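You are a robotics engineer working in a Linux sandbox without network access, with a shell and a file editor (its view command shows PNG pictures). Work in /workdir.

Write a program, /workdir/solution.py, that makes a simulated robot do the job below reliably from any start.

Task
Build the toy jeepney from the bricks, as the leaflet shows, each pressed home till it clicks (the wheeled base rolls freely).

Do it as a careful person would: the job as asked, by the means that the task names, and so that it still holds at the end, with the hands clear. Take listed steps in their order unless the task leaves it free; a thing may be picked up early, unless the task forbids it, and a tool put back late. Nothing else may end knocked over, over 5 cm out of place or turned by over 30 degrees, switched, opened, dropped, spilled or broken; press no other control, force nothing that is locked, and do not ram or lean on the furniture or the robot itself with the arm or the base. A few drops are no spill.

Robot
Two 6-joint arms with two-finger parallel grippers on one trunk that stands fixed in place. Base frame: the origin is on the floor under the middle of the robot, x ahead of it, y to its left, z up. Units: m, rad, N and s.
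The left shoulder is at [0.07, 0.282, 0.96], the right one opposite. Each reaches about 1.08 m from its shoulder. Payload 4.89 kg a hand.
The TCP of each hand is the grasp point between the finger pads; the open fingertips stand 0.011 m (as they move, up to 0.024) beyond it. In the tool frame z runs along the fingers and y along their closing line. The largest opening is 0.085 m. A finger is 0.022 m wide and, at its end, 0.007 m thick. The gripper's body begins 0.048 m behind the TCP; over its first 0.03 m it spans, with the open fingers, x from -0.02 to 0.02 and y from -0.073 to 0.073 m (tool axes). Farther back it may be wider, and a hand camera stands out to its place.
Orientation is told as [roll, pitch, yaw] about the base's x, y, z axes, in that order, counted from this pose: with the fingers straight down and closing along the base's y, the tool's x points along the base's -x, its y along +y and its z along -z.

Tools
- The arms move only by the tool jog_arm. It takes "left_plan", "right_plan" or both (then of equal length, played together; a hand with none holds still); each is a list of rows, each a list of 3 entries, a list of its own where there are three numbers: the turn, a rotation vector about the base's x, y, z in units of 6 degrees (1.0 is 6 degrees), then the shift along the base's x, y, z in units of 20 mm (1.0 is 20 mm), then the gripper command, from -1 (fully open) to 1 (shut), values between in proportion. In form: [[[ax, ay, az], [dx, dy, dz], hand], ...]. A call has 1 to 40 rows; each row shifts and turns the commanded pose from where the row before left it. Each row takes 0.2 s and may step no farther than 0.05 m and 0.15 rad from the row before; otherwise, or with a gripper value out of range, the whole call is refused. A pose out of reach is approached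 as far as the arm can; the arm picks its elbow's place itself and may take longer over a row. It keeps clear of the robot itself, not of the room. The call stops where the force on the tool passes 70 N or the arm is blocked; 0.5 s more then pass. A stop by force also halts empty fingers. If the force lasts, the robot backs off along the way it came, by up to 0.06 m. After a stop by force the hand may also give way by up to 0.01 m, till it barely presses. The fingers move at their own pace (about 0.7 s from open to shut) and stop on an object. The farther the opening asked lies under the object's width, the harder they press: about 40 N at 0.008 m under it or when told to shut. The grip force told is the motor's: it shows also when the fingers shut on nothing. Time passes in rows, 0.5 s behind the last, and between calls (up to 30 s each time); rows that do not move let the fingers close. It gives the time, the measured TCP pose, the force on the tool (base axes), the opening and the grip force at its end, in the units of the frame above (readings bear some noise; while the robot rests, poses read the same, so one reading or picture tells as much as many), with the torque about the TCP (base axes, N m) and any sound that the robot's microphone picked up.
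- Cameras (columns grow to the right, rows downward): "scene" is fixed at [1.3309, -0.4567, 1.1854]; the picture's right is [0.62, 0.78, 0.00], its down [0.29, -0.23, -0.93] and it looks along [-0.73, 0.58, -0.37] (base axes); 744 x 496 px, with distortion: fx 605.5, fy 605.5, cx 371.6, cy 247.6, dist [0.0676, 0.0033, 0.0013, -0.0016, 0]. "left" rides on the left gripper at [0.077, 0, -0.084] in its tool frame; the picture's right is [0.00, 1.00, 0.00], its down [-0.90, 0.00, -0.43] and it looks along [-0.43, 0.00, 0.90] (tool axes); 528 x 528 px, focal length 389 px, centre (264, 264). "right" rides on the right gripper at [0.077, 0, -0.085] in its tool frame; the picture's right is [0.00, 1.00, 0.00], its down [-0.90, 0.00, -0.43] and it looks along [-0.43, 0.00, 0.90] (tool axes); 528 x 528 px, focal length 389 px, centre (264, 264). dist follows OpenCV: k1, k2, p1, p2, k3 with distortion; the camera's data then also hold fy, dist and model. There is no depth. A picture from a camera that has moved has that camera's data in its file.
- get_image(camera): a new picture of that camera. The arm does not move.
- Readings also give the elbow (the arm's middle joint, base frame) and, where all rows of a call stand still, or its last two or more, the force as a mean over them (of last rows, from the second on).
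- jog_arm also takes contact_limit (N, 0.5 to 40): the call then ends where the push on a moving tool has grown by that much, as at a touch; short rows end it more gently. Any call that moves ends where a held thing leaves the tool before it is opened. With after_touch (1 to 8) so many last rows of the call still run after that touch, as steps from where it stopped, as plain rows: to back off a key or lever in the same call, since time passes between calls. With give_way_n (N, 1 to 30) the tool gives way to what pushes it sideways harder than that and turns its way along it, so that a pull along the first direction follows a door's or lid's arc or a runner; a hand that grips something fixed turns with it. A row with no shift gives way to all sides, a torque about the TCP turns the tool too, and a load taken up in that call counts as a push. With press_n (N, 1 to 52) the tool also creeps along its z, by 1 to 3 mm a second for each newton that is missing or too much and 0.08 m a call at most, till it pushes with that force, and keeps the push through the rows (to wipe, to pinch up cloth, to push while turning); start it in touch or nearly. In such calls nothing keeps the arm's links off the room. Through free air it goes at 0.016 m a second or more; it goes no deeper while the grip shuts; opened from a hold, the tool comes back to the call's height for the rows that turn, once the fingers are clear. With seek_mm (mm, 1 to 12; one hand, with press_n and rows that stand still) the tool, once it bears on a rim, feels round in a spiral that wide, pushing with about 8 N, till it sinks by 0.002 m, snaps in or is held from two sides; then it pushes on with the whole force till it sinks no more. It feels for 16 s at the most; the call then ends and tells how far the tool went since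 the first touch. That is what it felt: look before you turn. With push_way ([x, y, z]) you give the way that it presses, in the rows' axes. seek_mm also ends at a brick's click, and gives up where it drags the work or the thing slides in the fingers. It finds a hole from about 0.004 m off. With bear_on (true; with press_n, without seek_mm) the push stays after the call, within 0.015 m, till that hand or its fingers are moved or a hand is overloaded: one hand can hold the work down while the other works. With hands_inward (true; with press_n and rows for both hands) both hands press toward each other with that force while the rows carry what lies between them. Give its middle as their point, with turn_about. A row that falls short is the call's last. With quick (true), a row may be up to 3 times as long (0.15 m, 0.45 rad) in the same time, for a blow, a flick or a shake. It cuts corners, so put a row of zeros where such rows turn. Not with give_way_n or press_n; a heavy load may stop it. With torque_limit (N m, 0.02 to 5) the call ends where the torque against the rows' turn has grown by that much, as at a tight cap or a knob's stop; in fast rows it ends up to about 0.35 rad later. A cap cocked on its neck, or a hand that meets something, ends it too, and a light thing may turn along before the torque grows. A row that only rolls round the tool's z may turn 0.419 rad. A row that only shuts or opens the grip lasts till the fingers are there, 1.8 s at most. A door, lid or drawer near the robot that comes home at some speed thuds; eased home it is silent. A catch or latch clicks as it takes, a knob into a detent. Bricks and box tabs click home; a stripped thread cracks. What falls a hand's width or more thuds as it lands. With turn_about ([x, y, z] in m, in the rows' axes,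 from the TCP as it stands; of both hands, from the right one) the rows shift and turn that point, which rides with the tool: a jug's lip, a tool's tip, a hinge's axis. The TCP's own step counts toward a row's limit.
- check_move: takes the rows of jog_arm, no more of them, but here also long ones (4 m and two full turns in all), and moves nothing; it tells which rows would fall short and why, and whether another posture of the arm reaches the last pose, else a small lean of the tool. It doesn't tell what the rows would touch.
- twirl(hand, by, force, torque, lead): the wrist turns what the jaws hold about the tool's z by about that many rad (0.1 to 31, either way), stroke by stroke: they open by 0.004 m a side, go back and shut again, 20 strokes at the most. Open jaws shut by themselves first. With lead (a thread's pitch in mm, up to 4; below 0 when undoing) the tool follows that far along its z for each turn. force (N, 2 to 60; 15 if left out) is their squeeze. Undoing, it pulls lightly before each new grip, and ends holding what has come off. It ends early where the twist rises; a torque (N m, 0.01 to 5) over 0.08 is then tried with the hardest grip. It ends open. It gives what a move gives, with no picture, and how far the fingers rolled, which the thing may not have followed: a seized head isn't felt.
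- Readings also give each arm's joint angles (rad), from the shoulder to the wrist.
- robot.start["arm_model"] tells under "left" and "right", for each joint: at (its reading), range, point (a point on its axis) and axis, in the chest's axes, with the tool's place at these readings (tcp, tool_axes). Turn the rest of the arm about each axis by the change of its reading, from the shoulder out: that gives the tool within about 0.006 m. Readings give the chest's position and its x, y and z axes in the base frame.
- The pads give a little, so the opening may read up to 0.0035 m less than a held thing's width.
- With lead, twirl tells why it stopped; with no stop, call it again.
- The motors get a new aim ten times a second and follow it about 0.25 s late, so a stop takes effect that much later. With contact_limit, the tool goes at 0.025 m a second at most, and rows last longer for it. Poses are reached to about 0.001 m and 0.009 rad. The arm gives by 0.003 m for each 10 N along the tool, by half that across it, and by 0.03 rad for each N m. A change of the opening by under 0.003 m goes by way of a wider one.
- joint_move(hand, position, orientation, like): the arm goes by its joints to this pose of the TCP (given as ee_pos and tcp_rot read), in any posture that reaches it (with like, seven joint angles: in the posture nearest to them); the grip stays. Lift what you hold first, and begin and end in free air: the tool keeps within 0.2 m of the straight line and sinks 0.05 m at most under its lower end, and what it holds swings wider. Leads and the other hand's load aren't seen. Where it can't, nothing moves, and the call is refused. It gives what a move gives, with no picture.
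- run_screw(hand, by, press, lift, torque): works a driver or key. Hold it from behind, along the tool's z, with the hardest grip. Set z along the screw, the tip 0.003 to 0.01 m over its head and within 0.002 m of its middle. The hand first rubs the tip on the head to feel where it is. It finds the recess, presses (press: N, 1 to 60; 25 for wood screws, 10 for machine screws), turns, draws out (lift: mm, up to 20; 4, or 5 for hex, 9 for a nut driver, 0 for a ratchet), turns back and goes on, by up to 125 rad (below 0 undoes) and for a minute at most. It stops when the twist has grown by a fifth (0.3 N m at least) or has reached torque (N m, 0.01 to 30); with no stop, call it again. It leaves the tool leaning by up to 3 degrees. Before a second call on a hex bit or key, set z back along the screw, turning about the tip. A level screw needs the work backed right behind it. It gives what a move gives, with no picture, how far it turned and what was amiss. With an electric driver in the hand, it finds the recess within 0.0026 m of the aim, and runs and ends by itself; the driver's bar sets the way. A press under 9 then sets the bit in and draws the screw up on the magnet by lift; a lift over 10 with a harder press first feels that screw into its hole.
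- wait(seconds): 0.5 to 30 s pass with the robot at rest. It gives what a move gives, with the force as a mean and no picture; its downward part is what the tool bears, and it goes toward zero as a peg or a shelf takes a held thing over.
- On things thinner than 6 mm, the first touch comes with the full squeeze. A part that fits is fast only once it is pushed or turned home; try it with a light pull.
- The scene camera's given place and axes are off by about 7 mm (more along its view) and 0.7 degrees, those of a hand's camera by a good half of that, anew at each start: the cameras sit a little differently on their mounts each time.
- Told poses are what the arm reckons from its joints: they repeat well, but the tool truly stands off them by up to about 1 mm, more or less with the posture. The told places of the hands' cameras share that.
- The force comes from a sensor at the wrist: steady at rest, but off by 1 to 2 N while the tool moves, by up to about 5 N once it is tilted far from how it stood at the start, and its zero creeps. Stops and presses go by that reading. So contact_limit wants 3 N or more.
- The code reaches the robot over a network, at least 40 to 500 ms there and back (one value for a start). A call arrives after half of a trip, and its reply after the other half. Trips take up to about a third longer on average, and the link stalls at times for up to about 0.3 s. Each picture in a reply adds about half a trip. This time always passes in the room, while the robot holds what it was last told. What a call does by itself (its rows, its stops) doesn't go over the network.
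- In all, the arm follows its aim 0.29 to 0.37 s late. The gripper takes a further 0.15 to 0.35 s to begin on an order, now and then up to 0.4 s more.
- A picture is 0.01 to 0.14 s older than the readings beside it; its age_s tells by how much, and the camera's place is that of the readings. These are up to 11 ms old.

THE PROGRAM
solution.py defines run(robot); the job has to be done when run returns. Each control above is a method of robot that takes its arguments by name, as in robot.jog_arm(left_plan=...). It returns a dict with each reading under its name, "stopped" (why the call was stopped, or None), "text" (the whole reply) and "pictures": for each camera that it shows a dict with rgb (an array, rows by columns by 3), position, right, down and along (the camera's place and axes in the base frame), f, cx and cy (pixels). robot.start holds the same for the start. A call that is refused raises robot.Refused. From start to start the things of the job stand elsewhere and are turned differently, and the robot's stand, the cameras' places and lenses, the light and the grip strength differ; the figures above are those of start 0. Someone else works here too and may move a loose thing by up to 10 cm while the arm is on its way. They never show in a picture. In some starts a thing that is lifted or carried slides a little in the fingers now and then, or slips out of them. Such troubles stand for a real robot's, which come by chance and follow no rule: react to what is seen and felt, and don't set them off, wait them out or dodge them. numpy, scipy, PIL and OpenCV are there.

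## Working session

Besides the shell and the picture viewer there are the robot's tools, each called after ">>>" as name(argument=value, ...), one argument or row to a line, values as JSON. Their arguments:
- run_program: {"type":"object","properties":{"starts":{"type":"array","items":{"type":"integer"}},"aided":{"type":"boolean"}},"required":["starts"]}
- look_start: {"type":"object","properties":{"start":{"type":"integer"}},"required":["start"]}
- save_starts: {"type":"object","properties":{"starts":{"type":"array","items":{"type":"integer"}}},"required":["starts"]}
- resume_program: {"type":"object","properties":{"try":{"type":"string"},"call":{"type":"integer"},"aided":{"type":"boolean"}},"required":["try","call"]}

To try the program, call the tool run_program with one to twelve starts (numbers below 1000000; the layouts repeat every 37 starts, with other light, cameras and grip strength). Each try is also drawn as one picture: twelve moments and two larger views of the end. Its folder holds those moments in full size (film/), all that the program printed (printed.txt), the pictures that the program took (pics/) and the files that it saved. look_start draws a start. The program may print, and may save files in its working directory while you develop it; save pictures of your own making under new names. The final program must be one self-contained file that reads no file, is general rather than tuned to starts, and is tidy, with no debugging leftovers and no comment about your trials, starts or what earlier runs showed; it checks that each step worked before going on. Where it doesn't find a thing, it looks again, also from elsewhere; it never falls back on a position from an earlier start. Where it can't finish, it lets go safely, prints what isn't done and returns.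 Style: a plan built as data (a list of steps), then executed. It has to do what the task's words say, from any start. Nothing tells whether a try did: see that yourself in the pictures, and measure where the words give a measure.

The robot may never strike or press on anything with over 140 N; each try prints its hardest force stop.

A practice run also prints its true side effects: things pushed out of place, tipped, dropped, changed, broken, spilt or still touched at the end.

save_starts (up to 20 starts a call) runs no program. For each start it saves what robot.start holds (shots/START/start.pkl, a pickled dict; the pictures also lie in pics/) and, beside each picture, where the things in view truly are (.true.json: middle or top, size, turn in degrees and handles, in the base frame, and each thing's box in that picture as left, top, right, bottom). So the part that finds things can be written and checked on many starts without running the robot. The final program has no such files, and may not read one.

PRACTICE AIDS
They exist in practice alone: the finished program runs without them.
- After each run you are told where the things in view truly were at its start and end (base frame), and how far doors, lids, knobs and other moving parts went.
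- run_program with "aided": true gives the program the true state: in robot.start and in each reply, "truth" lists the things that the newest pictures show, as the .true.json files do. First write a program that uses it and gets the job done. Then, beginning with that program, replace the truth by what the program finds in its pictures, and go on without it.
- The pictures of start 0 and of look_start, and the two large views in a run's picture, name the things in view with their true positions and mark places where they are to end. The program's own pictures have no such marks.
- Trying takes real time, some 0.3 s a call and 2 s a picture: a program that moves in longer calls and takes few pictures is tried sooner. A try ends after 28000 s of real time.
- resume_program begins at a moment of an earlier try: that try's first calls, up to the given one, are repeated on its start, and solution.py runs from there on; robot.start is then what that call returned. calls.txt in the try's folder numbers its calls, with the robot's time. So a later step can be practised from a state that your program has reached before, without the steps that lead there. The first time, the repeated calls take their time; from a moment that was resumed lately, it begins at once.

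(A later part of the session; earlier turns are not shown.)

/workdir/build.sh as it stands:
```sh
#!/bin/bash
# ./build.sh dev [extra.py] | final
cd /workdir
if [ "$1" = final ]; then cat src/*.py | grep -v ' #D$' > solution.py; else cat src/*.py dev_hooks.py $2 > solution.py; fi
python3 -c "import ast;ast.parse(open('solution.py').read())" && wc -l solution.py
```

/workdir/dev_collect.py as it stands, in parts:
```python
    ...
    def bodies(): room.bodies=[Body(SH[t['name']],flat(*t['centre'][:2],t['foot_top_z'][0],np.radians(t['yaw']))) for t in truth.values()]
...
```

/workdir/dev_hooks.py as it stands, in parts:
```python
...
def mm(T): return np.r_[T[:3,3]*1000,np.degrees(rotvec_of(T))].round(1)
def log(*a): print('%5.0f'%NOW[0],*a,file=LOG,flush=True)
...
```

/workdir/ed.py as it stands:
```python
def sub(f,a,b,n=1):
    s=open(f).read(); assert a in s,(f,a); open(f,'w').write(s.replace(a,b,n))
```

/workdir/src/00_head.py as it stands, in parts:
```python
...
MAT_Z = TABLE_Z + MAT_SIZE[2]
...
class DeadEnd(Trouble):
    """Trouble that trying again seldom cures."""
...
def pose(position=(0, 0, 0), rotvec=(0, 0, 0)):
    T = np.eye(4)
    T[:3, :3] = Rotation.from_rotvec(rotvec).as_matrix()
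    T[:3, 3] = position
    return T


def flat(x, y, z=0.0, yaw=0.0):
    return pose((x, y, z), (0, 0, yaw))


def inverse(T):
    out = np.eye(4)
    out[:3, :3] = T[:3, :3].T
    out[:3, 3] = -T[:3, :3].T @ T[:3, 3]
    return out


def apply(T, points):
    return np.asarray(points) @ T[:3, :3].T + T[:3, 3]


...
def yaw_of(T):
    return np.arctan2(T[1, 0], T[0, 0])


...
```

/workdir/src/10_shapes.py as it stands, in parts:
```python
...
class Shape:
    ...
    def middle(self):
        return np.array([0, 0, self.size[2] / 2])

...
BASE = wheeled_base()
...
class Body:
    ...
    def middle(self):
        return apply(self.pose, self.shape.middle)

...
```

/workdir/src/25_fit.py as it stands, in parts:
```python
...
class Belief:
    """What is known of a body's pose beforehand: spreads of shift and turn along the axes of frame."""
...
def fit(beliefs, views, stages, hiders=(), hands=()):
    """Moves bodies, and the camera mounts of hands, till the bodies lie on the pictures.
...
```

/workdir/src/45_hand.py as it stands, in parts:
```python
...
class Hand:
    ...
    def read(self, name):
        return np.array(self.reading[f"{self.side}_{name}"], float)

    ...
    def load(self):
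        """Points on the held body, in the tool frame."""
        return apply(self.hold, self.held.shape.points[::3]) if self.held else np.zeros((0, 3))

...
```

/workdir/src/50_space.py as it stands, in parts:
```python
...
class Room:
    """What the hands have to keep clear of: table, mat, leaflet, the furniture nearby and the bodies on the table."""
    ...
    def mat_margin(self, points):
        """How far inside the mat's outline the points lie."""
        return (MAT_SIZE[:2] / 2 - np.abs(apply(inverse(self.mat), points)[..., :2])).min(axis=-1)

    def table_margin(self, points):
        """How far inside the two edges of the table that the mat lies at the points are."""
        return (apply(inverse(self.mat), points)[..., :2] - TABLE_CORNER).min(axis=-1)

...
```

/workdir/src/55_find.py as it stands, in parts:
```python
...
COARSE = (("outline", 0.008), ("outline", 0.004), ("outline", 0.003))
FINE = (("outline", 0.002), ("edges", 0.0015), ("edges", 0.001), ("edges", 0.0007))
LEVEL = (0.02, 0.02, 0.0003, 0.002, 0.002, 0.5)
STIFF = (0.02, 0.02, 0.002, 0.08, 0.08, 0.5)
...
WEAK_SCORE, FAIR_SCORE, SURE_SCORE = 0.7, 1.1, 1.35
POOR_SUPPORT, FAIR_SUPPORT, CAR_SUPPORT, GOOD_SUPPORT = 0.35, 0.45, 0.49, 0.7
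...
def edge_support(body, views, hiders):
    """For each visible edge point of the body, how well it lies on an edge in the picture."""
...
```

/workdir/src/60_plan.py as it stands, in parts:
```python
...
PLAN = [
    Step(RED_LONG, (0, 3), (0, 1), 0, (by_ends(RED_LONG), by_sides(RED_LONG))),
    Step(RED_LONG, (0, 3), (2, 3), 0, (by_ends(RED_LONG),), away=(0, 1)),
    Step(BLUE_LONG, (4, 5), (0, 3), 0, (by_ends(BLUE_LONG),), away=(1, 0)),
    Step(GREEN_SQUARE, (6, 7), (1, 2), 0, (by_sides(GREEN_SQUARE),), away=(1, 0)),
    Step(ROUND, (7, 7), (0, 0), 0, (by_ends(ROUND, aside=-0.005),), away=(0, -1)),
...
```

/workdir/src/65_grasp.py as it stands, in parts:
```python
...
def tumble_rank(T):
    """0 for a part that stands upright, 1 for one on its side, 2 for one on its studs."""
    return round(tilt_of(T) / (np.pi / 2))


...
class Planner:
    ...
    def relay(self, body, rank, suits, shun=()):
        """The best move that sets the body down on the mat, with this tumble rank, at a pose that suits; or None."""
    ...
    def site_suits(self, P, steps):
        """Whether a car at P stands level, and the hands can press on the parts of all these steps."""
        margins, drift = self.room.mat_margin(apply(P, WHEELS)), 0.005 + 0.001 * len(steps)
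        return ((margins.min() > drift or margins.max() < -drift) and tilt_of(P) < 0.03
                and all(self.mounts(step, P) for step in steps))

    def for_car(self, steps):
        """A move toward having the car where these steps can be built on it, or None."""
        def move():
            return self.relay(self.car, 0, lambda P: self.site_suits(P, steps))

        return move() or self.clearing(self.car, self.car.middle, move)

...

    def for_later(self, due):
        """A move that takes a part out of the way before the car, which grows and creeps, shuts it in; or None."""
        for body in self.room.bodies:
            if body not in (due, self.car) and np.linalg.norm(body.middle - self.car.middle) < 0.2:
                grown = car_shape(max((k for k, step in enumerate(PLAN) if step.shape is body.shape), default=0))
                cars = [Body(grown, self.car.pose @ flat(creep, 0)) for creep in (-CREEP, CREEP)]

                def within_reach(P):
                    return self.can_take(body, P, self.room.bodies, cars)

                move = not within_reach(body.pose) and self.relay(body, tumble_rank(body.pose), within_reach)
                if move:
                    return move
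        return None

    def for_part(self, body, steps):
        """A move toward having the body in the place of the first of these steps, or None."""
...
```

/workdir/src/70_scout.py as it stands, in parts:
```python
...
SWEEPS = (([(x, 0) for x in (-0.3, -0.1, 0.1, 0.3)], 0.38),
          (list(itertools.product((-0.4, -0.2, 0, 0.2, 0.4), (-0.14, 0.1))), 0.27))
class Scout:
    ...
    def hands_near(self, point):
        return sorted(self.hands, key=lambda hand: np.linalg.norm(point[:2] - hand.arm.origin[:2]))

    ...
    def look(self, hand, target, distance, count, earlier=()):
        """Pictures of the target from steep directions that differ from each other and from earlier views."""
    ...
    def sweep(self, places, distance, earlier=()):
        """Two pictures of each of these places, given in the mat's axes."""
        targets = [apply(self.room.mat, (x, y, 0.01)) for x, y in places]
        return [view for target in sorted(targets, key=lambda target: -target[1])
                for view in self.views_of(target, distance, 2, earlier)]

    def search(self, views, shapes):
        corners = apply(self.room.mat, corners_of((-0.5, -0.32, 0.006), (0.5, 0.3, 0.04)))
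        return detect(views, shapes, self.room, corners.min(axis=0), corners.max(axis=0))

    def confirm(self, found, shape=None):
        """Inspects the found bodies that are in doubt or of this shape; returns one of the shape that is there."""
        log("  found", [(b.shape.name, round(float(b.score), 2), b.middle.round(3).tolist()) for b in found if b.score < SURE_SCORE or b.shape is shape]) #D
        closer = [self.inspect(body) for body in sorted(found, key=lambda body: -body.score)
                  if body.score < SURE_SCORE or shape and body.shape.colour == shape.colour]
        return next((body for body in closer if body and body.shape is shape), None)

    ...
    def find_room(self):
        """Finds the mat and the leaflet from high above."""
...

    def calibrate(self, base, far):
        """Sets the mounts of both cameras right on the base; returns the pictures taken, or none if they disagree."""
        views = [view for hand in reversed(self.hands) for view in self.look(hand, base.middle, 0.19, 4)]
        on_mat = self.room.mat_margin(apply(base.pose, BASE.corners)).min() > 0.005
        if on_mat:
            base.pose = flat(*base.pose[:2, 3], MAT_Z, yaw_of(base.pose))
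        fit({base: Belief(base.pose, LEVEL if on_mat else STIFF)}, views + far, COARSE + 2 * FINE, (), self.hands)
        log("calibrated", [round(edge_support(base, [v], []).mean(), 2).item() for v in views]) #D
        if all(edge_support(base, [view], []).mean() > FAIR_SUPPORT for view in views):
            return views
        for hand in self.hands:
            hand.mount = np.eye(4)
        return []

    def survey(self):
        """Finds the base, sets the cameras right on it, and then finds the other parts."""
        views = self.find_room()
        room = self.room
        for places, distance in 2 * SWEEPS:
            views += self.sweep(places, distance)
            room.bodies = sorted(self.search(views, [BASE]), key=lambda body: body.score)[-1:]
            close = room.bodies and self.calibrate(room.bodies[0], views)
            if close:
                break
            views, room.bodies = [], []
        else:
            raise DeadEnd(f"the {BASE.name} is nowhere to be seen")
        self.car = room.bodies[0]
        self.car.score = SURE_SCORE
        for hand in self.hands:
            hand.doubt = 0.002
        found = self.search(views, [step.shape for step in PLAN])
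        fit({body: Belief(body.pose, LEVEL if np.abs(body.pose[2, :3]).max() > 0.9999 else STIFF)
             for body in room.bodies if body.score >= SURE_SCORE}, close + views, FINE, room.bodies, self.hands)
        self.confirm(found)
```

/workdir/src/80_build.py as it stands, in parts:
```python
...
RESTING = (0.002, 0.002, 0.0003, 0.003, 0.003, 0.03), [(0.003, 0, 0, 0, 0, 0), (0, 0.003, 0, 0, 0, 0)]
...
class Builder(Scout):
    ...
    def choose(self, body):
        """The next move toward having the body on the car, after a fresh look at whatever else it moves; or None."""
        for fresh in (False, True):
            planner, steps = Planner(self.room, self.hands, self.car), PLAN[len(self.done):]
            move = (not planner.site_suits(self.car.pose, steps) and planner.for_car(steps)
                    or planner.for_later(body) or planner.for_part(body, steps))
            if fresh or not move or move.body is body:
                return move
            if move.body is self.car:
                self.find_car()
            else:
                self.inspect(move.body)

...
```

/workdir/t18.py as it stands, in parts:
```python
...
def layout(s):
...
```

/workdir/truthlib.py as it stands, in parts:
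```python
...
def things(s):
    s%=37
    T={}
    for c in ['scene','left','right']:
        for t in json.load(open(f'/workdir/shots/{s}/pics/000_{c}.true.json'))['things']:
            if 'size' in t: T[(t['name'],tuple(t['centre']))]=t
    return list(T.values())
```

```bash
cd /workdir && cat src/55_find.py dev_hooks.py dev_stop.py brief.sh; cat t51.py t52.py t53.py
```

```text
# ---------------------------------------------------------------- finding the parts

COARSE = (("outline", 0.008), ("outline", 0.004), ("outline", 0.003))
FINE = (("outline", 0.002), ("edges", 0.0015), ("edges", 0.001), ("edges", 0.0007))
LEVEL = (0.02, 0.02, 0.0003, 0.002, 0.002, 0.5)
STIFF = (0.02, 0.02, 0.002, 0.08, 0.08, 0.5)
LOOSE = (0.01, 0.01, 0.005, 0.3, 0.3, 0.3)
WEAK_SCORE, FAIR_SCORE, SURE_SCORE = 0.7, 1.1, 1.35
POOR_SUPPORT, FAIR_SUPPORT, CAR_SUPPORT, GOOD_SUPPORT = 0.35, 0.45, 0.49, 0.7


def evidence(view, colour, room, known):
    """The view's map of a colour, blank where the fingers, the backdrop or known bodies account for the picture."""
    image = view.colour(colour) * view.free
    if set(colour.split()) & set(GREY_LIGHTNESS):
        image[room.backdrop(view) & (image > 0)] = 0
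    known = [member for body in known for member in body.members]
    for other in {body.shape.colour for body in known}:
        covered = view.outline([apply(body.pose, corners) for body in known for corners in body.shape.hulls
                                if body.shape.colour == other and view.shows(body, 150)])
        image[(cv2.dilate(covered, np.ones((5, 5))) > 0) & (view.colour(other) > -0.3)] = 0
    return image


def overlap(body, images):
    """The share of the body's outline and of the colour round it that the two have in common."""
    common = differing = 0
    for view, image in images.items():
        if view.shows(body):
            scale = view.focal / np.linalg.norm(body.middle - view.camera[:3, 3])
            rim = int(0.008 * scale)
            pixels = view.project(apply(body.pose, body.shape.corners))
            (left, top), (right, bottom) = np.clip([pixels.min(axis=0) - rim, pixels.max(axis=0) + rim + 1],
                                                   0, len(image)).astype(int)
            if right > left and bottom > top:
                patch = image[top:bottom, left:right]
                mask = view.outline([apply(body.pose, c) for c in body.shape.hulls])[top:bottom, left:right]
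                inside = patch[mask > 0]
                around = patch[cv2.dilate(mask, np.ones((2 * rim + 1,) * 2)) > mask]
                common += inside.clip(0).sum() / scale
                differing += (around.clip(0).sum() - inside.clip(None, 0).sum() + 0.08 * np.sum(inside == 0)) / scale
    return common / (common + differing + 1e-3)


def edge_support(body, views, hiders):
    """For each visible edge point of the body, how well it lies on an edge in the picture."""
    support = [np.zeros(1)]
    for view in views:
        if view.shows(body):
            seen = Sighting(body, view, hiders, fine=view.is_close(body))
            reach = max(0.0006 * seen.scale, 1.0)
            if seen.match_edges(reach):
                support.append(seen.weights * np.exp(-0.5 * (seen.offsets / reach) ** 2))
    return np.concatenate(support)


def track(body, view, belief, hiders, twists):
    """Follows a body that may have shifted by about one of the twists; returns how well it then lies on the picture."""
    hiders = [other for other in hiders if other is not body]

    def attempt(twist, stages):
        trial = Body(body.shape, belief.pose)
        nudge(trial, (np.reshape(twist, (2, 3)) @ belief.frame[:3, :3].T).ravel())
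        fit({trial: Belief(trial.pose, belief.spreads, belief.frame)}, [view], stages, hiders)
        trial.score = edge_support(trial, [view], hiders).mean()
        return trial

    best = attempt(np.zeros(6), FINE[1:])
    if best.score < GOOD_SUPPORT:
        trials = [attempt(sign * np.array(twist), stages) for twist in twists for sign in (1, -1)
                  for stages in (FINE[1:], COARSE + FINE)]
        best = max([best] + [trial for trial in trials if trial.score > best.score + 0.04], key=lambda b: b.score)
    body.pose = best.pose
    return best.score


def spots(images, size, low, high):
    """Places in the box from low to high where the views agree on a blob of this size, best first."""
    step = 0.004
    grid = np.stack(np.meshgrid(*map(np.arange, low, high, (step, step, 0.008)), indexing="ij"), -1)
    total, count = np.zeros(grid.shape[:3]), np.zeros(grid.shape[:3])
    for view, image in images.items():
        value, seen = view.lookup(image, view.project(grid))
        total += seen * np.where(value > 0, np.sqrt(value.clip(0)), value / 2)
        count += seen & (value != 0)
    votes = (total / (count + 0.7)).clip(0) ** 2
    blob = [ndimage.gaussian_filter(votes, (k * size / step, k * size / step, 0.5), mode="nearest") for k in (1, 2.5)]
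    blob = blob[0] - 0.8 * blob[1]
    peaks = np.argwhere((blob == ndimage.maximum_filter(blob, (7, 7, 99))) & (blob > 0.03))
    for i, j, k in sorted(peaks, key=lambda peak: -blob[tuple(peak)]):
        layer = ndimage.gaussian_filter(votes[..., k], 1)
        regions = ndimage.label(layer > 0.4 * layer[i, j])[0]
        cells = grid[..., k, :][regions == regions[i, j]]
        yield cells[np.linalg.norm(cells - grid[i, j, k], axis=1) < 0.1].mean(axis=0), grid[i, j, k]


def resting_poses(shape):
    """The ways the shape can lie, each as a list of its turns about the vertical."""
    tumbles = [(0, 0, 0)]
    if BASE.colour not in shape.colour:
        tumbles += [(2, 0, 0), (1, 0, 0)] + [(0, 1, 0)] * (shape.turns < 4) + [(-1, 0, 0), (0, -1, 0)] * (shape.turns < 2)
    for tumble in tumbles:
        span = 2 * np.pi / (1 if 1 in np.abs(tumble) else shape.turns)
        rest = pose(rotvec=np.multiply(tumble, np.pi / 2)) @ pose(-shape.middle)
        rest[2, 3] -= apply(rest, shape.corners)[:, 2].min()
        yield [flat(0, 0, 0, yaw) @ rest for yaw in np.arange(0, span - 0.01, np.pi / 10)]


def refine(body, images, room, known):
    """Fits all six freedoms of the body, lays it level if that is how it rests, and rates the result."""
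    fit({body: Belief(body.pose, LOOSE)}, images, FINE, known)
    if body.shape is ROUND and tilt_of(body.pose) > 0.7:
        body.pose = body.pose @ flat(0, 0, 0, np.arctan2(body.pose[2, 1], body.pose[2, 0]))
    lean = lean_of(body.pose)
    level = Body(body.shape, body.pose)
    nudge(level, np.r_[0, 0, 0, lean])
    corners = apply(level.pose, body.shape.corners)
    margins = room.mat_margin(corners)
    gap = (MAT_Z if margins.max() > 0.003 else TABLE_Z) - corners[:, 2].min()
    astride = margins.min() < 0.003 and margins.max() > -0.003
    if np.linalg.norm(lean) < (0.04 if astride else 0.2) and abs(gap) < (0.002 if astride else 0.006):
        body.pose = shifted(level.pose, gap * Z_AXIS)
        fit({body: Belief(body.pose, LEVEL)}, images, FINE[1:], known)
    support = edge_support(body, images, known)
    body.score = overlap(body, images) + support.mean()
    return body.score + 0.25 * np.log(len(support)) + 0.05 * body.pose[2, 2] - min(40 * room.misfit(body), 0.25)


def shortlist(bodies, count, spread):
    """The best few upright and the best few tumbled guesses for each shape."""
    bodies = sorted(bodies, key=lambda body: -body.score)
    groups = {}
    for body in bodies:
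        if body.score >= bodies[0].score - spread:
            groups.setdefault((body.shape, body.pose[2, 2] > 0.7), []).append(body)
    return [body for group in groups.values() for body in group[:count]]


def identify(places, shapes, images, room, known):
    """The shape and pose that best explain the blob at these places."""
    images = dict(sorted(((view, image) for view, image in images.items()
                          if view.lookup(view.free, view.project(places[0]))[1]),
                         key=lambda item: np.linalg.norm(item[0].camera[:3, 3] - places[0]))[:4])
    sight = sum(unit(places[0] - view.camera[:3, 3]) for view in images) - 1e-3 * Z_AXIS

    def toward(spot, point):
        """The level shift that takes the point onto the line of sight through the spot."""
        return spot + sight * (point[2] - spot[2]) / sight[2] - point

    def rated(shape, T):
        return Body(shape, T, overlap(Body(shape, T), images) + 0.04 * T[2, 2])

    guesses = []
    for spot in places[:1 + (np.linalg.norm(places[0] - places[-1]) > 0.008)]:
        low = spot * [1, 1, 0] + (MAT_Z + 0.01) * Z_AXIS
        raised = spot[2] > MAT_Z + DECK_H + 0.008 and BASE.colour not in shapes[0].colour
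        floors = [pose(spot - 0.01 * Z_AXIS)] if raised else room.floors(low + toward(spot, low))
        for floor, shape in itertools.product(floors, shapes):
            for turns in resting_poses(shape):
                bodies = [rated(shape, shifted(floor @ T, toward(spot, apply(floor @ T, shape.middle)))) for T in turns]
                scores = np.array([body.score for body in bodies])
                peaks = np.flatnonzero(scores == ndimage.maximum_filter1d(scores, 3, mode="wrap"))
                guesses += [bodies[k] for k in peaks[np.argsort(-scores[peaks])[:4]]]
    fitted = []
    for body in shortlist(guesses, 7, 0.3):
        fit({body: Belief(body.pose, STIFF)}, images, COARSE, known)
        fitted.append(max((rated(body.shape, body.pose @ pose((hop, 0, 0))) for hop in (0, PITCH, -PITCH)),
                          key=lambda body: body.score))
    best = max(shortlist(fitted, 4, 0.15), key=lambda body: refine(body, images, room, known))
    refine(best, images, room, known)
    return best


def detect(views, wanted, room, low, high):
    """Adds to the room what the views show, in the box from low to high, in the colours of the wanted shapes."""
    found = []
    for colour in dict.fromkeys(shape.colour for shape in wanted):
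        shapes = [shape for shape in dict.fromkeys(SHAPES + wanted) if shape.colour == colour]
        size = min(np.sqrt(shape.size[0] * shape.size[1]) for shape in shapes) / 3
        count = sum(shape.colour == colour for shape in wanted)
        sure, tried = 0, []
        while sure < count and len(tried) < count + 4:
            images = {view: evidence(view, colour, room, room.bodies) for view in views}
            places = next((places for places in spots(images, size, low, high) if room.may_hold_part(places[0])
                           and all(np.linalg.norm(places[1] - other) > 0.012 for other in tried)), None)
            if places is None:
                break
            tried.append(places[1])
            body = identify(places, shapes, images, room, room.bodies)
            if body.score > WEAK_SCORE and all(np.linalg.norm(body.middle - b.middle) > 0.012 for b in room.bodies):
                found.append(body)
                room.bodies.append(body)
                sure += body.score > SURE_SCORE
    return found


import pickle,time,traceback
np.set_printoptions(suppress=True,precision=1,linewidth=200)
SHOTS=[]; TAG=['']; LOG=open('log.txt','w'); NOW=[0]
def _picture(self):
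    r=self.ears.listen(self.robot.get_image(camera=self.side)); p=dict(r['pictures'][self.side]); v=View(self,p)
    p['rgb']=cv2.imencode('.png',p['rgb'])[1]; v.number=len(SHOTS)
    SHOTS.append(dict(tag=TAG[0],side=self.side,pic=p,tool=self.pose,width=self.width,truth=r.get('truth'),mount=self.mount,mat_colour=self.mat_colour,told_mount=self.told_mount,
        held=self.held and self.held.shape.name,hold=self.hold,done=len(BUILDER[0].done),
        bodies=[(b.shape.name,b.pose) for b in BUILDER[0].room.bodies] if BUILDER[0].room else []))
    v.truth=r.get('truth')
    return v
Hand.picture=_picture
BUILDER=[None]; _init=Builder.__init__
def _binit(self,robot): BUILDER[0]=self; _init(self,robot)
Builder.__init__=_binit
def mm(T): return np.r_[T[:3,3]*1000,np.degrees(rotvec_of(T))].round(1)
def log(*a): print('%5.0f'%NOW[0],*a,file=LOG,flush=True)
def heard(h,options):
    NOW[0]=h.reading['t']
    L=[l[:150] for l in h.reading['text'].split('\n') if l and not l.startswith(('left_','right_','chest','t:','left joints','right joints'))]
    L=[l.replace('the force on the tool changed by as much as was asked; the commanded pose now lies on the row\'s line, as far along as the tool got'[:60],'touch')[:60] if 'changed by as much' in l else l for l in L]
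    L=[l[:l.index('touch')+5] if 'touch' in l and l.startswith('stopped in') else l for l in L]
    if L: log('    >',' | '.join(L)[:130],'w %.1f'%(h.width*1000))
def against_truth(b,view):
    T=[t for t in view.truth or [] if 'size' in t and t['name'].split()[0]==('dark' if b.shape.name in('jeepney','wheeled base') else b.shape.name.split()[0])]
    if not T: return ''
    mid=lambda t:apply(b.pose,[0,0,t['size'][2]/2])
    t=min(T,key=lambda t:np.linalg.norm(mid(t)-t['centre']))
    return 'err %s tilt %d'%(((mid(t)-t['centre'])*1000).round(1),t['tilt'])
def save_room(B):
    pickle.dump(dict(mat=B.room.mat,leaflet=B.room.leaflet,bodies=[(b.shape.name,b.pose,b.score) for b in B.room.bodies],start={k:v for k,v in B.hands[0].robot.start.items() if k!='pictures'}),open('room.pkl','wb'))
    log('survey',len(B.room.bodies),'bodies; min score %.2f'%min(b.score for b in B.room.bodies),[mm(h.mount) for h in B.hands])
_run=run
def run(robot):
    try: _run(robot)
    except Exception: log(traceback.format_exc()); print(traceback.format_exc()[-300:])
    finally:
        pickle.dump(SHOTS,open('data.pkl','wb')); print('done',len(BUILDER[0].done),'cpu %.0f'%time.process_time())
_add2=Builder.add
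def _add3(self,step):
    if len(self.done)>0: raise KeyError('stop here')
    _add2(self,step)
Builder.add=_add3
#!/bin/bash
# brief.sh run-dir : the notable lines of a log
grep -E "STEP|TROUBLE|seek|found|move |final|survey|calibr|thud|Traceback|pop|mend|leant|left the tool|stopped.*(force|block)" $1/log.txt | grep -v "touch" | sed -E 's/two-by-|one-by-//; s/ brick//; s/tool tilt/t/; s/ +/ /g' | cut -c1-${2:-150} | awk '/STEP/{printf "\n%s S%s:",$1,$3;next} /direct/{printf " [%s]",substr($(NF-3),1,1);next} {printf "\n    %s",$0}'; echo
from t50 import *
for run in sys.argv[1:]:
    H,far,close,base,sp,final=setup(run); p0=base.pose
    print(run,'truth',{tuple(t['centre'])+(t['yaw'],) for v in close for t in v.truth if t['name'].startswith('dark')})
    fit({base:Belief(p0,sp)},close+far,COARSE+2*FINE,(),H); rep('  joint',H,close,base)
    P=[]; S=[]
    for h in H:
        h.mount=np.eye(4); b=Body(BASE,p0); fit({b:Belief(p0,sp)},[v for v in close+far if v.hand is h],COARSE+2*FINE,(),[h]); P.append(b.pose)
        S+=[round(float(edge_support(b,[v],[]).mean()),2) for v in close if v.hand is h]
    print('  apart',S,[mm(h.mount).round(1).tolist() for h in H],'gap',((P[0]-P[1])[:3,3]*1000).round(1),'%.2f'%np.degrees(yaw_of(P[0])-yaw_of(P[1])),flush=True)
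from t50 import *
for run in sys.argv[1:]:
    H,far,close,base,sp,final=setup(run); p0=base.pose; R=pickle.load(open(run+'/room.pkl','rb'))
    I=[(int(m[1]),m[2]) for m in (re.search(r'inspect (\d+) (.*?) \[',l) for l in open(run+'/log.txt')) if m and m[2]!='jeepney'][:14]
    H2,V=load2(run,only=[k for n,_ in I for k in (n-1,n,n+1)])
    def metric():
        for h in H: H2[h.side].mount=h.mount
        S=[]
        for n,name in I:
            vs=[V[n-1],V[n]]
            if vs[0].hand is not vs[1].hand or n+1>=len(V): continue
            c=[Body(SN[name],p) for nm,p in V[n+1].info['bodies'] if nm==name]
            if not c: continue
            b=min(c,key=lambda b:np.linalg.norm(vs[1].project(b.middle)-[264,220]))
            fit({b:Belief(b.pose,LEVEL if abs(b.pose[2,:3]).max()>.9999 else STIFF)},vs,FINE); S.append(edge_support(b,vs,[]).mean())
        return '%.3f/%.2f'%(np.mean(S),np.min(S))
    for h in H: h.mount=final[h.side]
    old=metric()
    for h in H:
        h.mount=np.eye(4); b=Body(BASE,p0); fit({b:Belief(p0,sp)},[v for v in close+far if v.hand is h],COARSE+2*FINE,(),[h])
    a=metric()
    for h in H:
        h.doubt=.002
        B=[Body(SN[n],p) for n,p,s in R['bodies'] if s>1.35 or n=='wheeled base']
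        fit({b:Belief(b.pose,LEVEL if abs(b.pose[2,:3]).max()>.9999 else STIFF) for b in B},[v for v in close+far if v.hand is h],FINE,B,[h])
    print(run,'old',old,'stage1',a,'stage2',metric(),flush=True)
exec(open('t18.py').read().split('if len(sys.argv)')[0])
for s in range(37):
    mat,lf,B=layout(s); room=Room(mat,lf)
    for t in things(s):
        if t['name'] in SH:
            m=room.mat_margin(np.array(t['centre'])); tm=room.table_margin(np.array(t['centre']))
            if -0.008<m<0.008 or tm<0.015: print(s,t['name'][:28],'mat %.4f table %.3f'%(m,tm),'tilt',t['tilt'],t['foot_top_z'])
```

```bash
cd /workdir && python3 - <<'E'
from ed import sub
s=open('src/70_scout.py').read()
a=s.index('    def calibrate(self, base, far):')
s=s[:a]+'''    def calibrate(self, base, far):
        """Sets the mount of each hand's camera right on the base; returns whether its pictures then agree."""
        on_mat = self.room.mat_margin(apply(base.pose, BASE.corners)).min() > 0.005
        if on_mat:
            base.pose = flat(*base.pose[:2, 3], MAT_Z, yaw_of(base.pose))
        spreads = np.array(LEVEL if on_mat else STIFF)
        for hand in self.hands_near(base.middle):
            close = self.look(hand, base.middle, 0.19, 4)
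            views = close + [view for view in far if view.hand is hand]
            fit({base: Belief(base.pose, spreads)}, views, COARSE + 2 * FINE, (), [hand])
            log("calibrated", hand.side, [round(edge_support(base, [v], []).mean(), 2).item() for v in close], mm(base.pose)) #D
            if any(edge_support(base, [view], []).mean() < FAIR_SUPPORT for view in close):
                hand.mount = np.eye(4)
                return False
            # The other arm reckons the same place a little differently.
            spreads = np.minimum(spreads, RESTING[0])
        return True

    def survey(self):
        """Finds the base, sets the cameras right on it, and then finds the other parts."""
        views = self.find_room()
        for places, distance in 2 * SWEEPS:
            views += self.sweep(places, distance)
            self.room.bodies = sorted(self.search(views, [BASE]), key=lambda body: body.score)[-1:]
            if self.room.bodies and self.calibrate(self.room.bodies[0], views):
                break
            views, self.room.bodies = [], []
        else:
            raise DeadEnd(f"the {BASE.name} is nowhere to be seen")
        self.car = self.room.bodies[0]
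        self.car.score = SURE_SCORE
        for hand in self.hands:
            hand.doubt = 0.002
        self.confirm(self.search(views, [step.shape for step in PLAN]))


'''
open('src/70_scout.py','w').write(s)
E
./build.sh dev; python3 t53.py; cat t18.py; cat t50.py
```

```text
2163 solution.py
0 white one-by-four window fra mat 0.0079 table 0.160 tilt 0 [0.729, 0.772]
1 white one-by-four window fra mat 0.0009 table 0.034 tilt 0 [0.729, 0.772]
3 red two-by-four brick mat 0.0002 table 0.108 tilt 0 [0.729, 0.752]
4 yellow round brick mat -0.0001 table 0.033 tilt 0 [0.72, 0.743]
5 yellow round brick mat -0.0181 table 0.015 tilt 0 [0.72, 0.743]
7 green two-by-two brick mat 0.0058 table 0.039 tilt 0 [0.729, 0.752]
7 green two-by-two sloped bric mat 0.0042 table 0.037 tilt 0 [0.729, 0.752]
7 red one-by-two brick mat 0.0029 table 0.036 tilt 0 [0.729, 0.752]
9 green two-by-two sloped bric mat 0.0077 table 0.041 tilt 0 [0.729, 0.752]
9 yellow two-by-six building p mat 0.0062 table 0.039 tilt 0 [0.729, 0.74]
10 blue two-by-four brick mat -0.0045 table 0.114 tilt 10 [0.72, 0.754]
10 green two-by-two brick mat -0.0039 table 0.086 tilt 0 [0.729, 0.752]
10 white one-by-four window fra mat 0.0005 table 0.091 tilt 0 [0.729, 0.772]
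11 green two-by-two sloped bric mat -0.0192 table 0.014 tilt 23 [0.72, 0.754]
11 yellow two-by-six building p mat -0.0005 table 0.090 tilt 20 [0.72, 0.742]
12 yellow round brick mat 0.0042 table 0.037 tilt 0 [0.729, 0.752]
12 green two-by-two sloped bric mat -0.0021 table 0.088 tilt 0 [0.729, 0.752]
13 yellow round brick mat -0.0230 table 0.010 tilt 0 [0.72, 0.743]
14 blue two-by-four brick mat 0.0058 table 0.039 tilt 0 [0.729, 0.752]
16 white one-by-four window fra mat -0.0007 table 0.069 tilt 0 [0.729, 0.772]
16 yellow two-by-six building p mat 0.0078 table 0.126 tilt 0 [0.729, 0.74]
17 blue two-by-four brick mat 0.0044 table 0.037 tilt 20 [0.72, 0.753]
17 green two-by-two brick mat 0.0004 table 0.033 tilt 20 [0.72, 0.755]
17 yellow round brick mat -0.0002 table 0.033 tilt 0 [0.72, 0.743]
17 orange two-by-two brick mat 0.0077 table 0.098 tilt 0 [0.729, 0.752]
18 white one-by-four window fra mat 0.0021 table 0.035 tilt 0 [0.729, 0.772]
19 yellow round brick mat -0.0271 table 0.006 tilt 0 [0.72, 0.743]
19 green two-by-two sloped bric mat -0.0008 table 0.089 tilt 18 [0.72, 0.753]
19 red one-by-two brick mat 0.0047 table 0.038 tilt 0 [0.729, 0.752]
20 red one-by-two brick mat -0.0061 table 0.084 tilt 24 [0.72, 0.754]
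21 yellow two-by-six building p mat 0.0048 table 0.095 tilt 0 [0.729, 0.74]
22 blue two-by-four brick mat 0.0063 table 0.039 tilt 0 [0.729, 0.752]
22 yellow round brick mat 0.0058 table 0.039 tilt 0 [0.729, 0.752]
24 red two-by-four brick mat -0.0049 table 0.131 tilt 11 [0.72, 0.757]
25 yellow round brick mat -0.0220 table 0.011 tilt 0 [0.72, 0.743]
25 red one-by-two brick mat 0.0010 table 0.034 tilt 0 [0.729, 0.752]
26 yellow round brick mat -0.0192 table 0.014 tilt 0 [0.72, 0.743]
27 red two-by-four brick mat 0.0042 table 0.110 tilt 0 [0.729, 0.752]
27 yellow round brick mat -0.0549 table 0.014 tilt 0 [0.72, 0.743]
27 orange two-by-two brick mat 0.0072 table 0.097 tilt 0 [0.729, 0.752]
30 white one-by-four window fra mat 0.0062 table 0.039 tilt 0 [0.729, 0.772]
31 red two-by-four brick mat 0.0071 table 0.040 tilt 0 [0.729, 0.752]
31 yellow two-by-six building p mat 0.0076 table 0.041 tilt 0 [0.729, 0.74]
33 red two-by-four brick mat 0.0054 table 0.154 tilt 0 [0.729, 0.752]
33 green two-by-two brick mat -0.0007 table 0.032 tilt 0 [0.729, 0.752]
34 green two-by-two brick mat 0.0001 table 0.033 tilt 0 [0.729, 0.752]
34 green two-by-two sloped bric mat -0.0038 table 0.086 tilt 21 [0.72, 0.758]
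34 white one-by-four window fra mat -0.0001 table 0.033 tilt 0 [0.729, 0.772]
__name__='x'; exec(open('t16.py').read())
mats=pickle.load(open('mats.pkl','rb')); mats[27]=flat(.7867,.0644,TABLE_Z,-.783); mats[25]=flat(.66,.05,TABLE_Z,0)
def layout(s):
    mat=mats[s]; T=things(s); L=[t for t in T if 'leaf' in t['name']]
    lf=flat(*L[0]['centre'][:2],TABLE_Z,np.radians(L[0]['yaw']))@flat(0,-.096) if L else mat@flat(.02,.185)
    room=Room(mat,lf); B=[]
    for t in T:
        if t['name'] in SH:
            b=tbody(t)
            if t['tilt']>60: b.pose=b.pose@pose(rotvec=(np.pi/2,0,0))
            b.pose=shifted(b.pose,np.r_[t['centre'][:2]-b.middle[:2],0]); c=apply(b.pose,b.shape.corners)
            b.pose[2,3]+=(MAT_Z if room.mat_margin(c).max()>-.002 else TABLE_Z)-c[:,2].min(); B.append(b)
    return mat,lf,B
if len(sys.argv)>1:
  for s in [int(a) for a in sys.argv[1:]]:
    mat,lf,B=layout(s); print(s,simulate(planner_for(s,mat,lf,B)),flush=True)
from dev import *
def setup(run):
    H,V=load2(run,only=list(range(20))); R=pickle.load(open(run+'/room.pkl','rb'))
    final={k:h.mount for k,h in H.items()}
    for h in H.values(): h.mount=np.eye(4); h.doubt=.005
    far=[v for v in V[:20] if not v.info['bodies']]; close=[v for v in V[:20] if len(v.info['bodies'])==1]
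    base=Body(BASE,close[0].info['bodies'][0][1]); room=Room(R['mat'],R['leaflet'])
    on_mat=room.mat_margin(apply(base.pose,BASE.corners)).min()>.005
    if on_mat: base.pose=flat(*base.pose[:2,3],MAT_Z,yaw_of(base.pose))
    return list(H.values()),far,close,base,(LEVEL if on_mat else STIFF),final
def rep(tag,H,close,base):
    print(tag,[round(float(edge_support(base,[v],[]).mean()),2) for v in close],[mm(h.mount).round(1).tolist() for h in H],flush=True)
if __name__=='__main__':
    H,far,close,base,sp,final=setup(sys.argv[1]); p0=base.pose; print(mm(p0))
    for k in range(4):
        t=time.time(); fit({base:Belief(p0,sp)},close+far,COARSE+2*FINE,(),H); rep('pass %d %.1fs'%(k,time.time()-t),H,close,base)
    for h in H: h.mount=np.eye(4)
    base.pose=p0
    for k in range(3):
        fit({base:Belief(p0,sp)},close,COARSE+2*FINE,(),H); rep('close only',H,close,base)
    for h in H: h.mount=np.eye(4)
    base.pose=p0
    for st in COARSE+FINE:
        fit({base:Belief(p0,sp)},close+far,[st],(),H); rep(st,H,close,base)
```

```bash
cd /workdir && ls runs | tail -12; python3 - <<'E'
exec(open('t18.py').read().split('if len(sys.argv)')[0])
mat,lf,B=layout(16); room=Room(mat,lf); print(mm(mat))
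for t in things(16):
    print(t['name'][:30],t['centre'],t.get('yaw'),t.get('tilt'),apply(inverse(mat),np.array(t['centre'])).round(3))
import pickle,glob
for r in sorted(glob.glob('runs/*start16'))[-2:]+glob.glob('runs/*start53'):
    try:
        R=pickle.load(open(r+'/room.pkl','rb')); print(r,mm(R['mat']))
        for n,p,s in R['bodies']:
            if 'window' in n: print('  ',mm(inverse(R['mat'])@p))
    except Exception as e: print(r,e)
E
```

```text
025_start14
025_start3
025_start9
026_start16
026_start18
026_start24
026_start26
026_start29
026_start3
027_start16
028_start16
028_start53
[724.64  80.4  720.     0.     0.     1.38]
dark grey wheeled base [0.688, 0.178, 0.747] 13.0 0 [-0.034  0.098  0.027]
red two-by-four brick [0.877, -0.016, 0.741] 143.0 0 [ 0.15  -0.1    0.021]
red two-by-four brick [0.813, 0.193, 0.741] 156.0 0 [0.091 0.11  0.021]
blue two-by-four brick [0.997, 0.069, 0.741] 160.0 0 [ 0.272 -0.018  0.021]
green two-by-two brick [0.43, -0.006, 0.741] 17.0 0 [-0.297 -0.079  0.021]
yellow round brick [0.741, 0.079, 0.741] 112.0 0 [ 0.016 -0.002  0.021]
yellow round brick [0.897, 0.16, 0.741] -148.0 0 [0.174 0.075 0.021]
green two-by-two sloped brick [0.509, 0.057, 0.741] -62.0 0 [-0.216 -0.018  0.021]
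white one-by-four window frame [0.767, -0.06, 0.75] 37.0 0 [ 0.039 -0.141  0.03 ]
white one-by-four window frame [0.417, -0.051, 0.75] 178.0 0 [-0.311 -0.124  0.03 ]
white one-by-four window frame [0.549, 0.183, 0.75] 91.0 0 [-0.173  0.107  0.03 ]
yellow two-by-six building pla [0.447, 0.226, 0.734] 67.0 0 [-0.274  0.152  0.014]
yellow two-by-six building pla [0.368, 0.104, 0.725] 108.0 0 [-0.356  0.032  0.005]
orange two-by-two brick [0.625, 0.019, 0.741] -12.0 0 [-0.101 -0.059  0.021]
red one-by-two brick [0.636, 0.082, 0.741] -46.0 0 [-0.089  0.004  0.021]
jeepney leaflet [0.735, 0.399, 0.853] 0.0 0 [0.018 0.318 0.133]
runs/027_start16 [Errno 2] No such file or directory: 'runs/027_start16/room.pkl'
runs/028_start16 [716.96  97.68 720.     0.     0.    -0.14]
   [-168.11   85.21    9.46    0.01   -0.02   91.54]
   [  50.49 -156.77   47.83  170.4    57.32    0.31]
   [-299.31 -149.2     9.2     0.      0.01   -2.24]
runs/028_start53 [709.28 100.24 720.     0.     0.    -0.14]
   [-159.54   82.91    9.03    0.01    0.01   91.38]
   [  57.25 -160.67   49.09 -170.68  -56.86   -0.3 ]
   [-291.22 -151.82   11.85    0.44   -1.94   -3.44]
```

>>> look_start(
  start=16,
)

```text
t: 0.0
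left_ee_pos: [0.5834, 0.3192, 1.0816]
left_tcp_rot: [0.0, 0.0, 0.002]
left_ft_force: [0.0, 0.0, 0.0]
left_wrist_torque: [0.0, 0.0, 0.0]
left_gripper_width: 0.0851
left_finger_force: 0.0
left_joint angles: [-0.063, 0.068, 0.0, 1.658, 1.726, 1.571, -0.063]
left_elbow: [0.0889, 0.4151, 1.3842]
right_ee_pos: [0.6667, -0.1668, 1.029]
right_tcp_rot: [0.0, 0.0, -0.003]
right_ft_force: [0.0, 0.0, 0.0]
right_wrist_torque: [0.0, 0.0, 0.0]
right_gripper_width: 0.0851
right_finger_force: 0.0
right_joint angles: [0.19, 0.387, 0.0, 1.396, 1.782, 1.571, 0.192]
right_elbow: [0.216, -0.3831, 1.3538]
chest position: [-0.0001, -0.0, 0.9601]
chest axes: [[1.0, 0.0004, 0.0], [-0.0004, 1.0, 0.0], [0.0, 0.0, 1.0]]
pictures: runs/029_start16/pics/000_scene.png, runs/029_start16/pics/000_right.png, runs/029_start16/pics/000_left.png
```

```bash
cd /workdir && python3 - <<'E'
from ed import sub
sub('src/65_grasp.py','''    def for_later(self, due):''','''    def for_safety(self):
        """A move that takes in a part which teeters on the mat's edge and could topple off the table; or None."""
        for body in sorted(self.room.bodies, key=lambda body: -body.middle[2]):
            on_narrow_side = body.middle[2] - MAT_Z > body.shape.size.min() / 2 + 0.001
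            at_brink = self.room.mat_margin(body.middle) < 0.007 and self.room.table_margin(body.middle) < 0.05
            move = (body is not self.car and on_narrow_side and at_brink
                    and self.relay(body, tumble_rank(body.pose), lambda P: True))
            if move:
                return move
        return None

    def for_later(self, due):''')
sub('src/80_build.py','''            move = (not planner.site_suits(self.car.pose, steps) and planner.for_car(steps)
                    or planner.for_later(body) or planner.for_part(body, steps))''','''            move = (planner.for_safety() or not planner.site_suits(self.car.pose, steps) and planner.for_car(steps)
                    or planner.for_later(body) or planner.for_part(body, steps))''')
E
./build.sh dev dev_stop.py
```

```text
2179 solution.py
```

>>> run_program(
  starts=[16,53],
  aided=true,
)

```text
start 16: the program ran to its end; ended at 263 s after 115 calls; force stops 0; side effects: none; picture: runs/030_start16/film.png
truly, at the start (base frame, m): dark grey wheeled base middle [0.688, 0.178, 0.747], turned 13.0 degrees; red two-by-four brick middle [0.877, -0.016, 0.741], turned 143.0 degrees; red two-by-four brick middle [0.813, 0.193, 0.741], turned 156.0 degrees; blue two-by-four brick middle [0.997, 0.069, 0.741], turned 160.0 degrees; green two-by-two brick middle [0.43, -0.006, 0.741], turned 17.0 degrees; yellow round brick middle [0.741, 0.079, 0.741], turned 112.0 degrees; yellow round brick middle [0.897, 0.16, 0.741], turned -148.0 degrees; green two-by-two sloped brick middle [0.509, 0.057, 0.741], turned -62.0 degrees; white one-by-four window frame middle [0.767, -0.06, 0.75], turned 37.0 degrees; white one-by-four window frame middle [0.417, -0.051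, 0.75], turned 178.0 degrees; white one-by-four window frame middle [0.549, 0.183, 0.75], turned 91.0 degrees; yellow two-by-six building plate middle [0.447, 0.226, 0.734], turned 67.0 degrees; yellow two-by-six building plate middle [0.368, 0.104, 0.725], turned 108.0 degrees; orange two-by-two brick middle [0.625, 0.019, 0.741], turned -12.0 degrees; red one-by-two brick middle [0.636, 0.082, 0.741], turned -46.0 degrees; jeepney leaflet middle [0.735, 0.399, 0.853], turned 0.0 degrees
truly, at the end (base frame, m): dark grey wheeled base middle [0.691, 0.179, 0.747], turned 13.0 degrees; red two-by-four brick middle [0.877, -0.016, 0.741], turned 143.0 degrees; red two-by-four brick middle [0.664, 0.156, 0.773], turned 13.0 degrees; blue two-by-four brick middle [0.997, 0.069, 0.741], turned 160.0 degrees; green two-by-two brick middle [0.43, -0.006, 0.741], turned 17.0 degrees; yellow round brick middle [0.741, 0.079, 0.741], turned 112.0 degrees; yellow round brick middle [0.897, 0.16, 0.741], turned -148.0 degrees; green two-by-two sloped brick middle [0.509, 0.057, 0.741], turned -62.0 degrees; white one-by-four window frame middle [0.716, 0.018, 0.75], turned 37.0 degrees; white one-by-four window frame middle [0.417, -0.051, 0.75], turned 178.0 degrees; white one-by-four window frame middle [0.549, 0.183, 0.75], turned 91.0 degrees; yellow two-by-six building plate middle [0.447, 0.226, 0.734], turned 67.0 degrees; yellow two-by-six building plate middle [0.368, 0.104, 0.725], turned 108.0 degrees; orange two-by-two brick middle [0.625, 0.019, 0.741], turned -12.0 degrees; red one-by-two brick middle [0.636, 0.082, 0.741], turned -46.0 degrees
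truly, parts that move: toy wheel turns from 0 (shut) to 360 (open) degrees: -0 at the start, -0 to 20.6 on the way, 14.7 at the end
run
    try: _run(robot)
         ~~~~^^^^^^^
  File "solution.py", line 2128, in run
    builder.add(step)
    ~~~~~~~~~~~^^^^^^
  File "solution.py", line 2177, in _add3
    if len(self.done)>0: raise KeyError('stop here')
                         ^^^^^^^^^^^^^^^^^^^^^^^^^^^
KeyError: 'stop here'

done 1 cpu 52

start 53: the program ran to its end; ended at 270 s after 116 calls; force stops 0; side effects: none; picture: runs/030_start53/film.png
truly, at the start (base frame, m): dark grey wheeled base middle [0.688, 0.178, 0.747], turned 13.0 degrees; red two-by-four brick middle [0.877, -0.016, 0.741], turned 143.0 degrees; red two-by-four brick middle [0.813, 0.193, 0.741], turned 156.0 degrees; blue two-by-four brick middle [0.997, 0.069, 0.741], turned 160.0 degrees; green two-by-two brick middle [0.43, -0.006, 0.741], turned 17.0 degrees; yellow round brick middle [0.741, 0.079, 0.741], turned 112.0 degrees; yellow round brick middle [0.897, 0.16, 0.741], turned -148.0 degrees; green two-by-two sloped brick middle [0.509, 0.057, 0.741], turned -62.0 degrees; white one-by-four window frame middle [0.767, -0.06, 0.75], turned 37.0 degrees; white one-by-four window frame middle [0.417, -0.051, 0.75], turned 177.0 degrees; white one-by-four window frame middle [0.549, 0.183, 0.75], turned 91.0 degrees; yellow two-by-six building plate middle [0.447, 0.226, 0.734], turned 67.0 degrees; yellow two-by-six building plate middle [0.368, 0.104, 0.725], turned 108.0 degrees; orange two-by-two brick middle [0.625, 0.019, 0.741], turned -12.0 degrees; red one-by-two brick middle [0.636, 0.082, 0.741], turned -46.0 degrees; jeepney leaflet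 middle [0.735, 0.399, 0.853], turned 0.0 degrees
truly, at the end (base frame, m): dark grey wheeled base middle [0.691, 0.179, 0.747], turned 13.0 degrees; red two-by-four brick middle [0.877, -0.016, 0.741], turned 143.0 degrees; red two-by-four brick middle [0.663, 0.156, 0.773], turned 13.0 degrees; blue two-by-four brick middle [0.997, 0.069, 0.741], turned 160.0 degrees; green two-by-two brick middle [0.43, -0.006, 0.741], turned 17.0 degrees; yellow round brick middle [0.741, 0.079, 0.741], turned 112.0 degrees; yellow round brick middle [0.897, 0.16, 0.741], turned -148.0 degrees; green two-by-two sloped brick middle [0.509, 0.057, 0.741], turned -62.0 degrees; white one-by-four window frame middle [0.71, 0.021, 0.75], turned 37.0 degrees; white one-by-four window frame middle [0.417, -0.051, 0.75], turned 178.0 degrees; white one-by-four window frame middle [0.549, 0.183, 0.75], turned 91.0 degrees; yellow two-by-six building plate middle [0.447, 0.226, 0.734], turned 67.0 degrees; yellow two-by-six building plate middle [0.368, 0.104, 0.725], turned 108.0 degrees; orange two-by-two brick middle [0.625, 0.019, 0.741], turned -12.0 degrees; red one-by-two brick middle [0.636, 0.082, 0.741], turned -46.0 degrees
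truly, parts that move: toy wheel turns from 0 (shut) to 360 (open) degrees: -0 at the start, -0 to 11.2 on the way, 10.5 at the end
run
    try: _run(robot)
         ~~~~^^^^^^^
  File "solution.py", line 2128, in run
    builder.add(step)
    ~~~~~~~~~~~^^^^^^
  File "solution.py", line 2177, in _add3
    if len(self.done)>0: raise KeyError('stop here')
                         ^^^^^^^^^^^^^^^^^^^^^^^^^^^
KeyError: 'stop here'

done 1 cpu 49
```

```bash
cd /workdir && for r in runs/030*; do ./brief.sh $r; done; ./build.sh dev
```

```text
     64 calibrated left [0.85, 0.83, 0.81, 0.85] [688. 178.4 729.3 0. -0. 12.8]
     91 calibrated right [0.82, 0.81, 0.81, 0.84] [687.9 178.1 729.3 -0. -0. 12.9]
     91 found [('yellow six plate', 1.34, [0.369, 0.101, 0.723]), ('white window frame', 1.33, [0.417, -0.051, 0.748])]
     145 survey 15 bodies; min score 1.35 [array([-0.8, -2.4, -7.3, -0. , 0.2, -0.2]), array([ 1.2, 2. , -4.6, -0. , 0. , 0.2])]
145 S0:
     174 move white window frame right [715.5 17.7 729. -0. 0. 36.9] t 0 [l]
257 S1:
     263 Traceback (most recent call last):

     65 calibrated left [0.68, 0.77, 0.79, 0.83] [688.9 178.4 729. 0. -0.1 12.9]
     91 calibrated right [0.75, 0.78, 0.72, 0.8] [687.5 177.9 728.7 -0. -0.1 12.9]
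     91 found [('yellow six plate', 1.33, [0.371, 0.101, 0.723]), ('white window frame', 0.75, [0.418, -0.056, 0.744])]
     150 survey 15 bodies; min score 1.35 [array([ 0.8, -0.3, -3.8, 0.1, 0.3, -0.4]), array([-1.3, 0.9, 5.8, -0.3, -0. , 0. ])]
150 S0:
     180 move white window frame right [709.9 20.2 729. -0. 0. 36.8] t 0 [l]
263 S1:
     270 Traceback (most recent call last):
2174 solution.py
```

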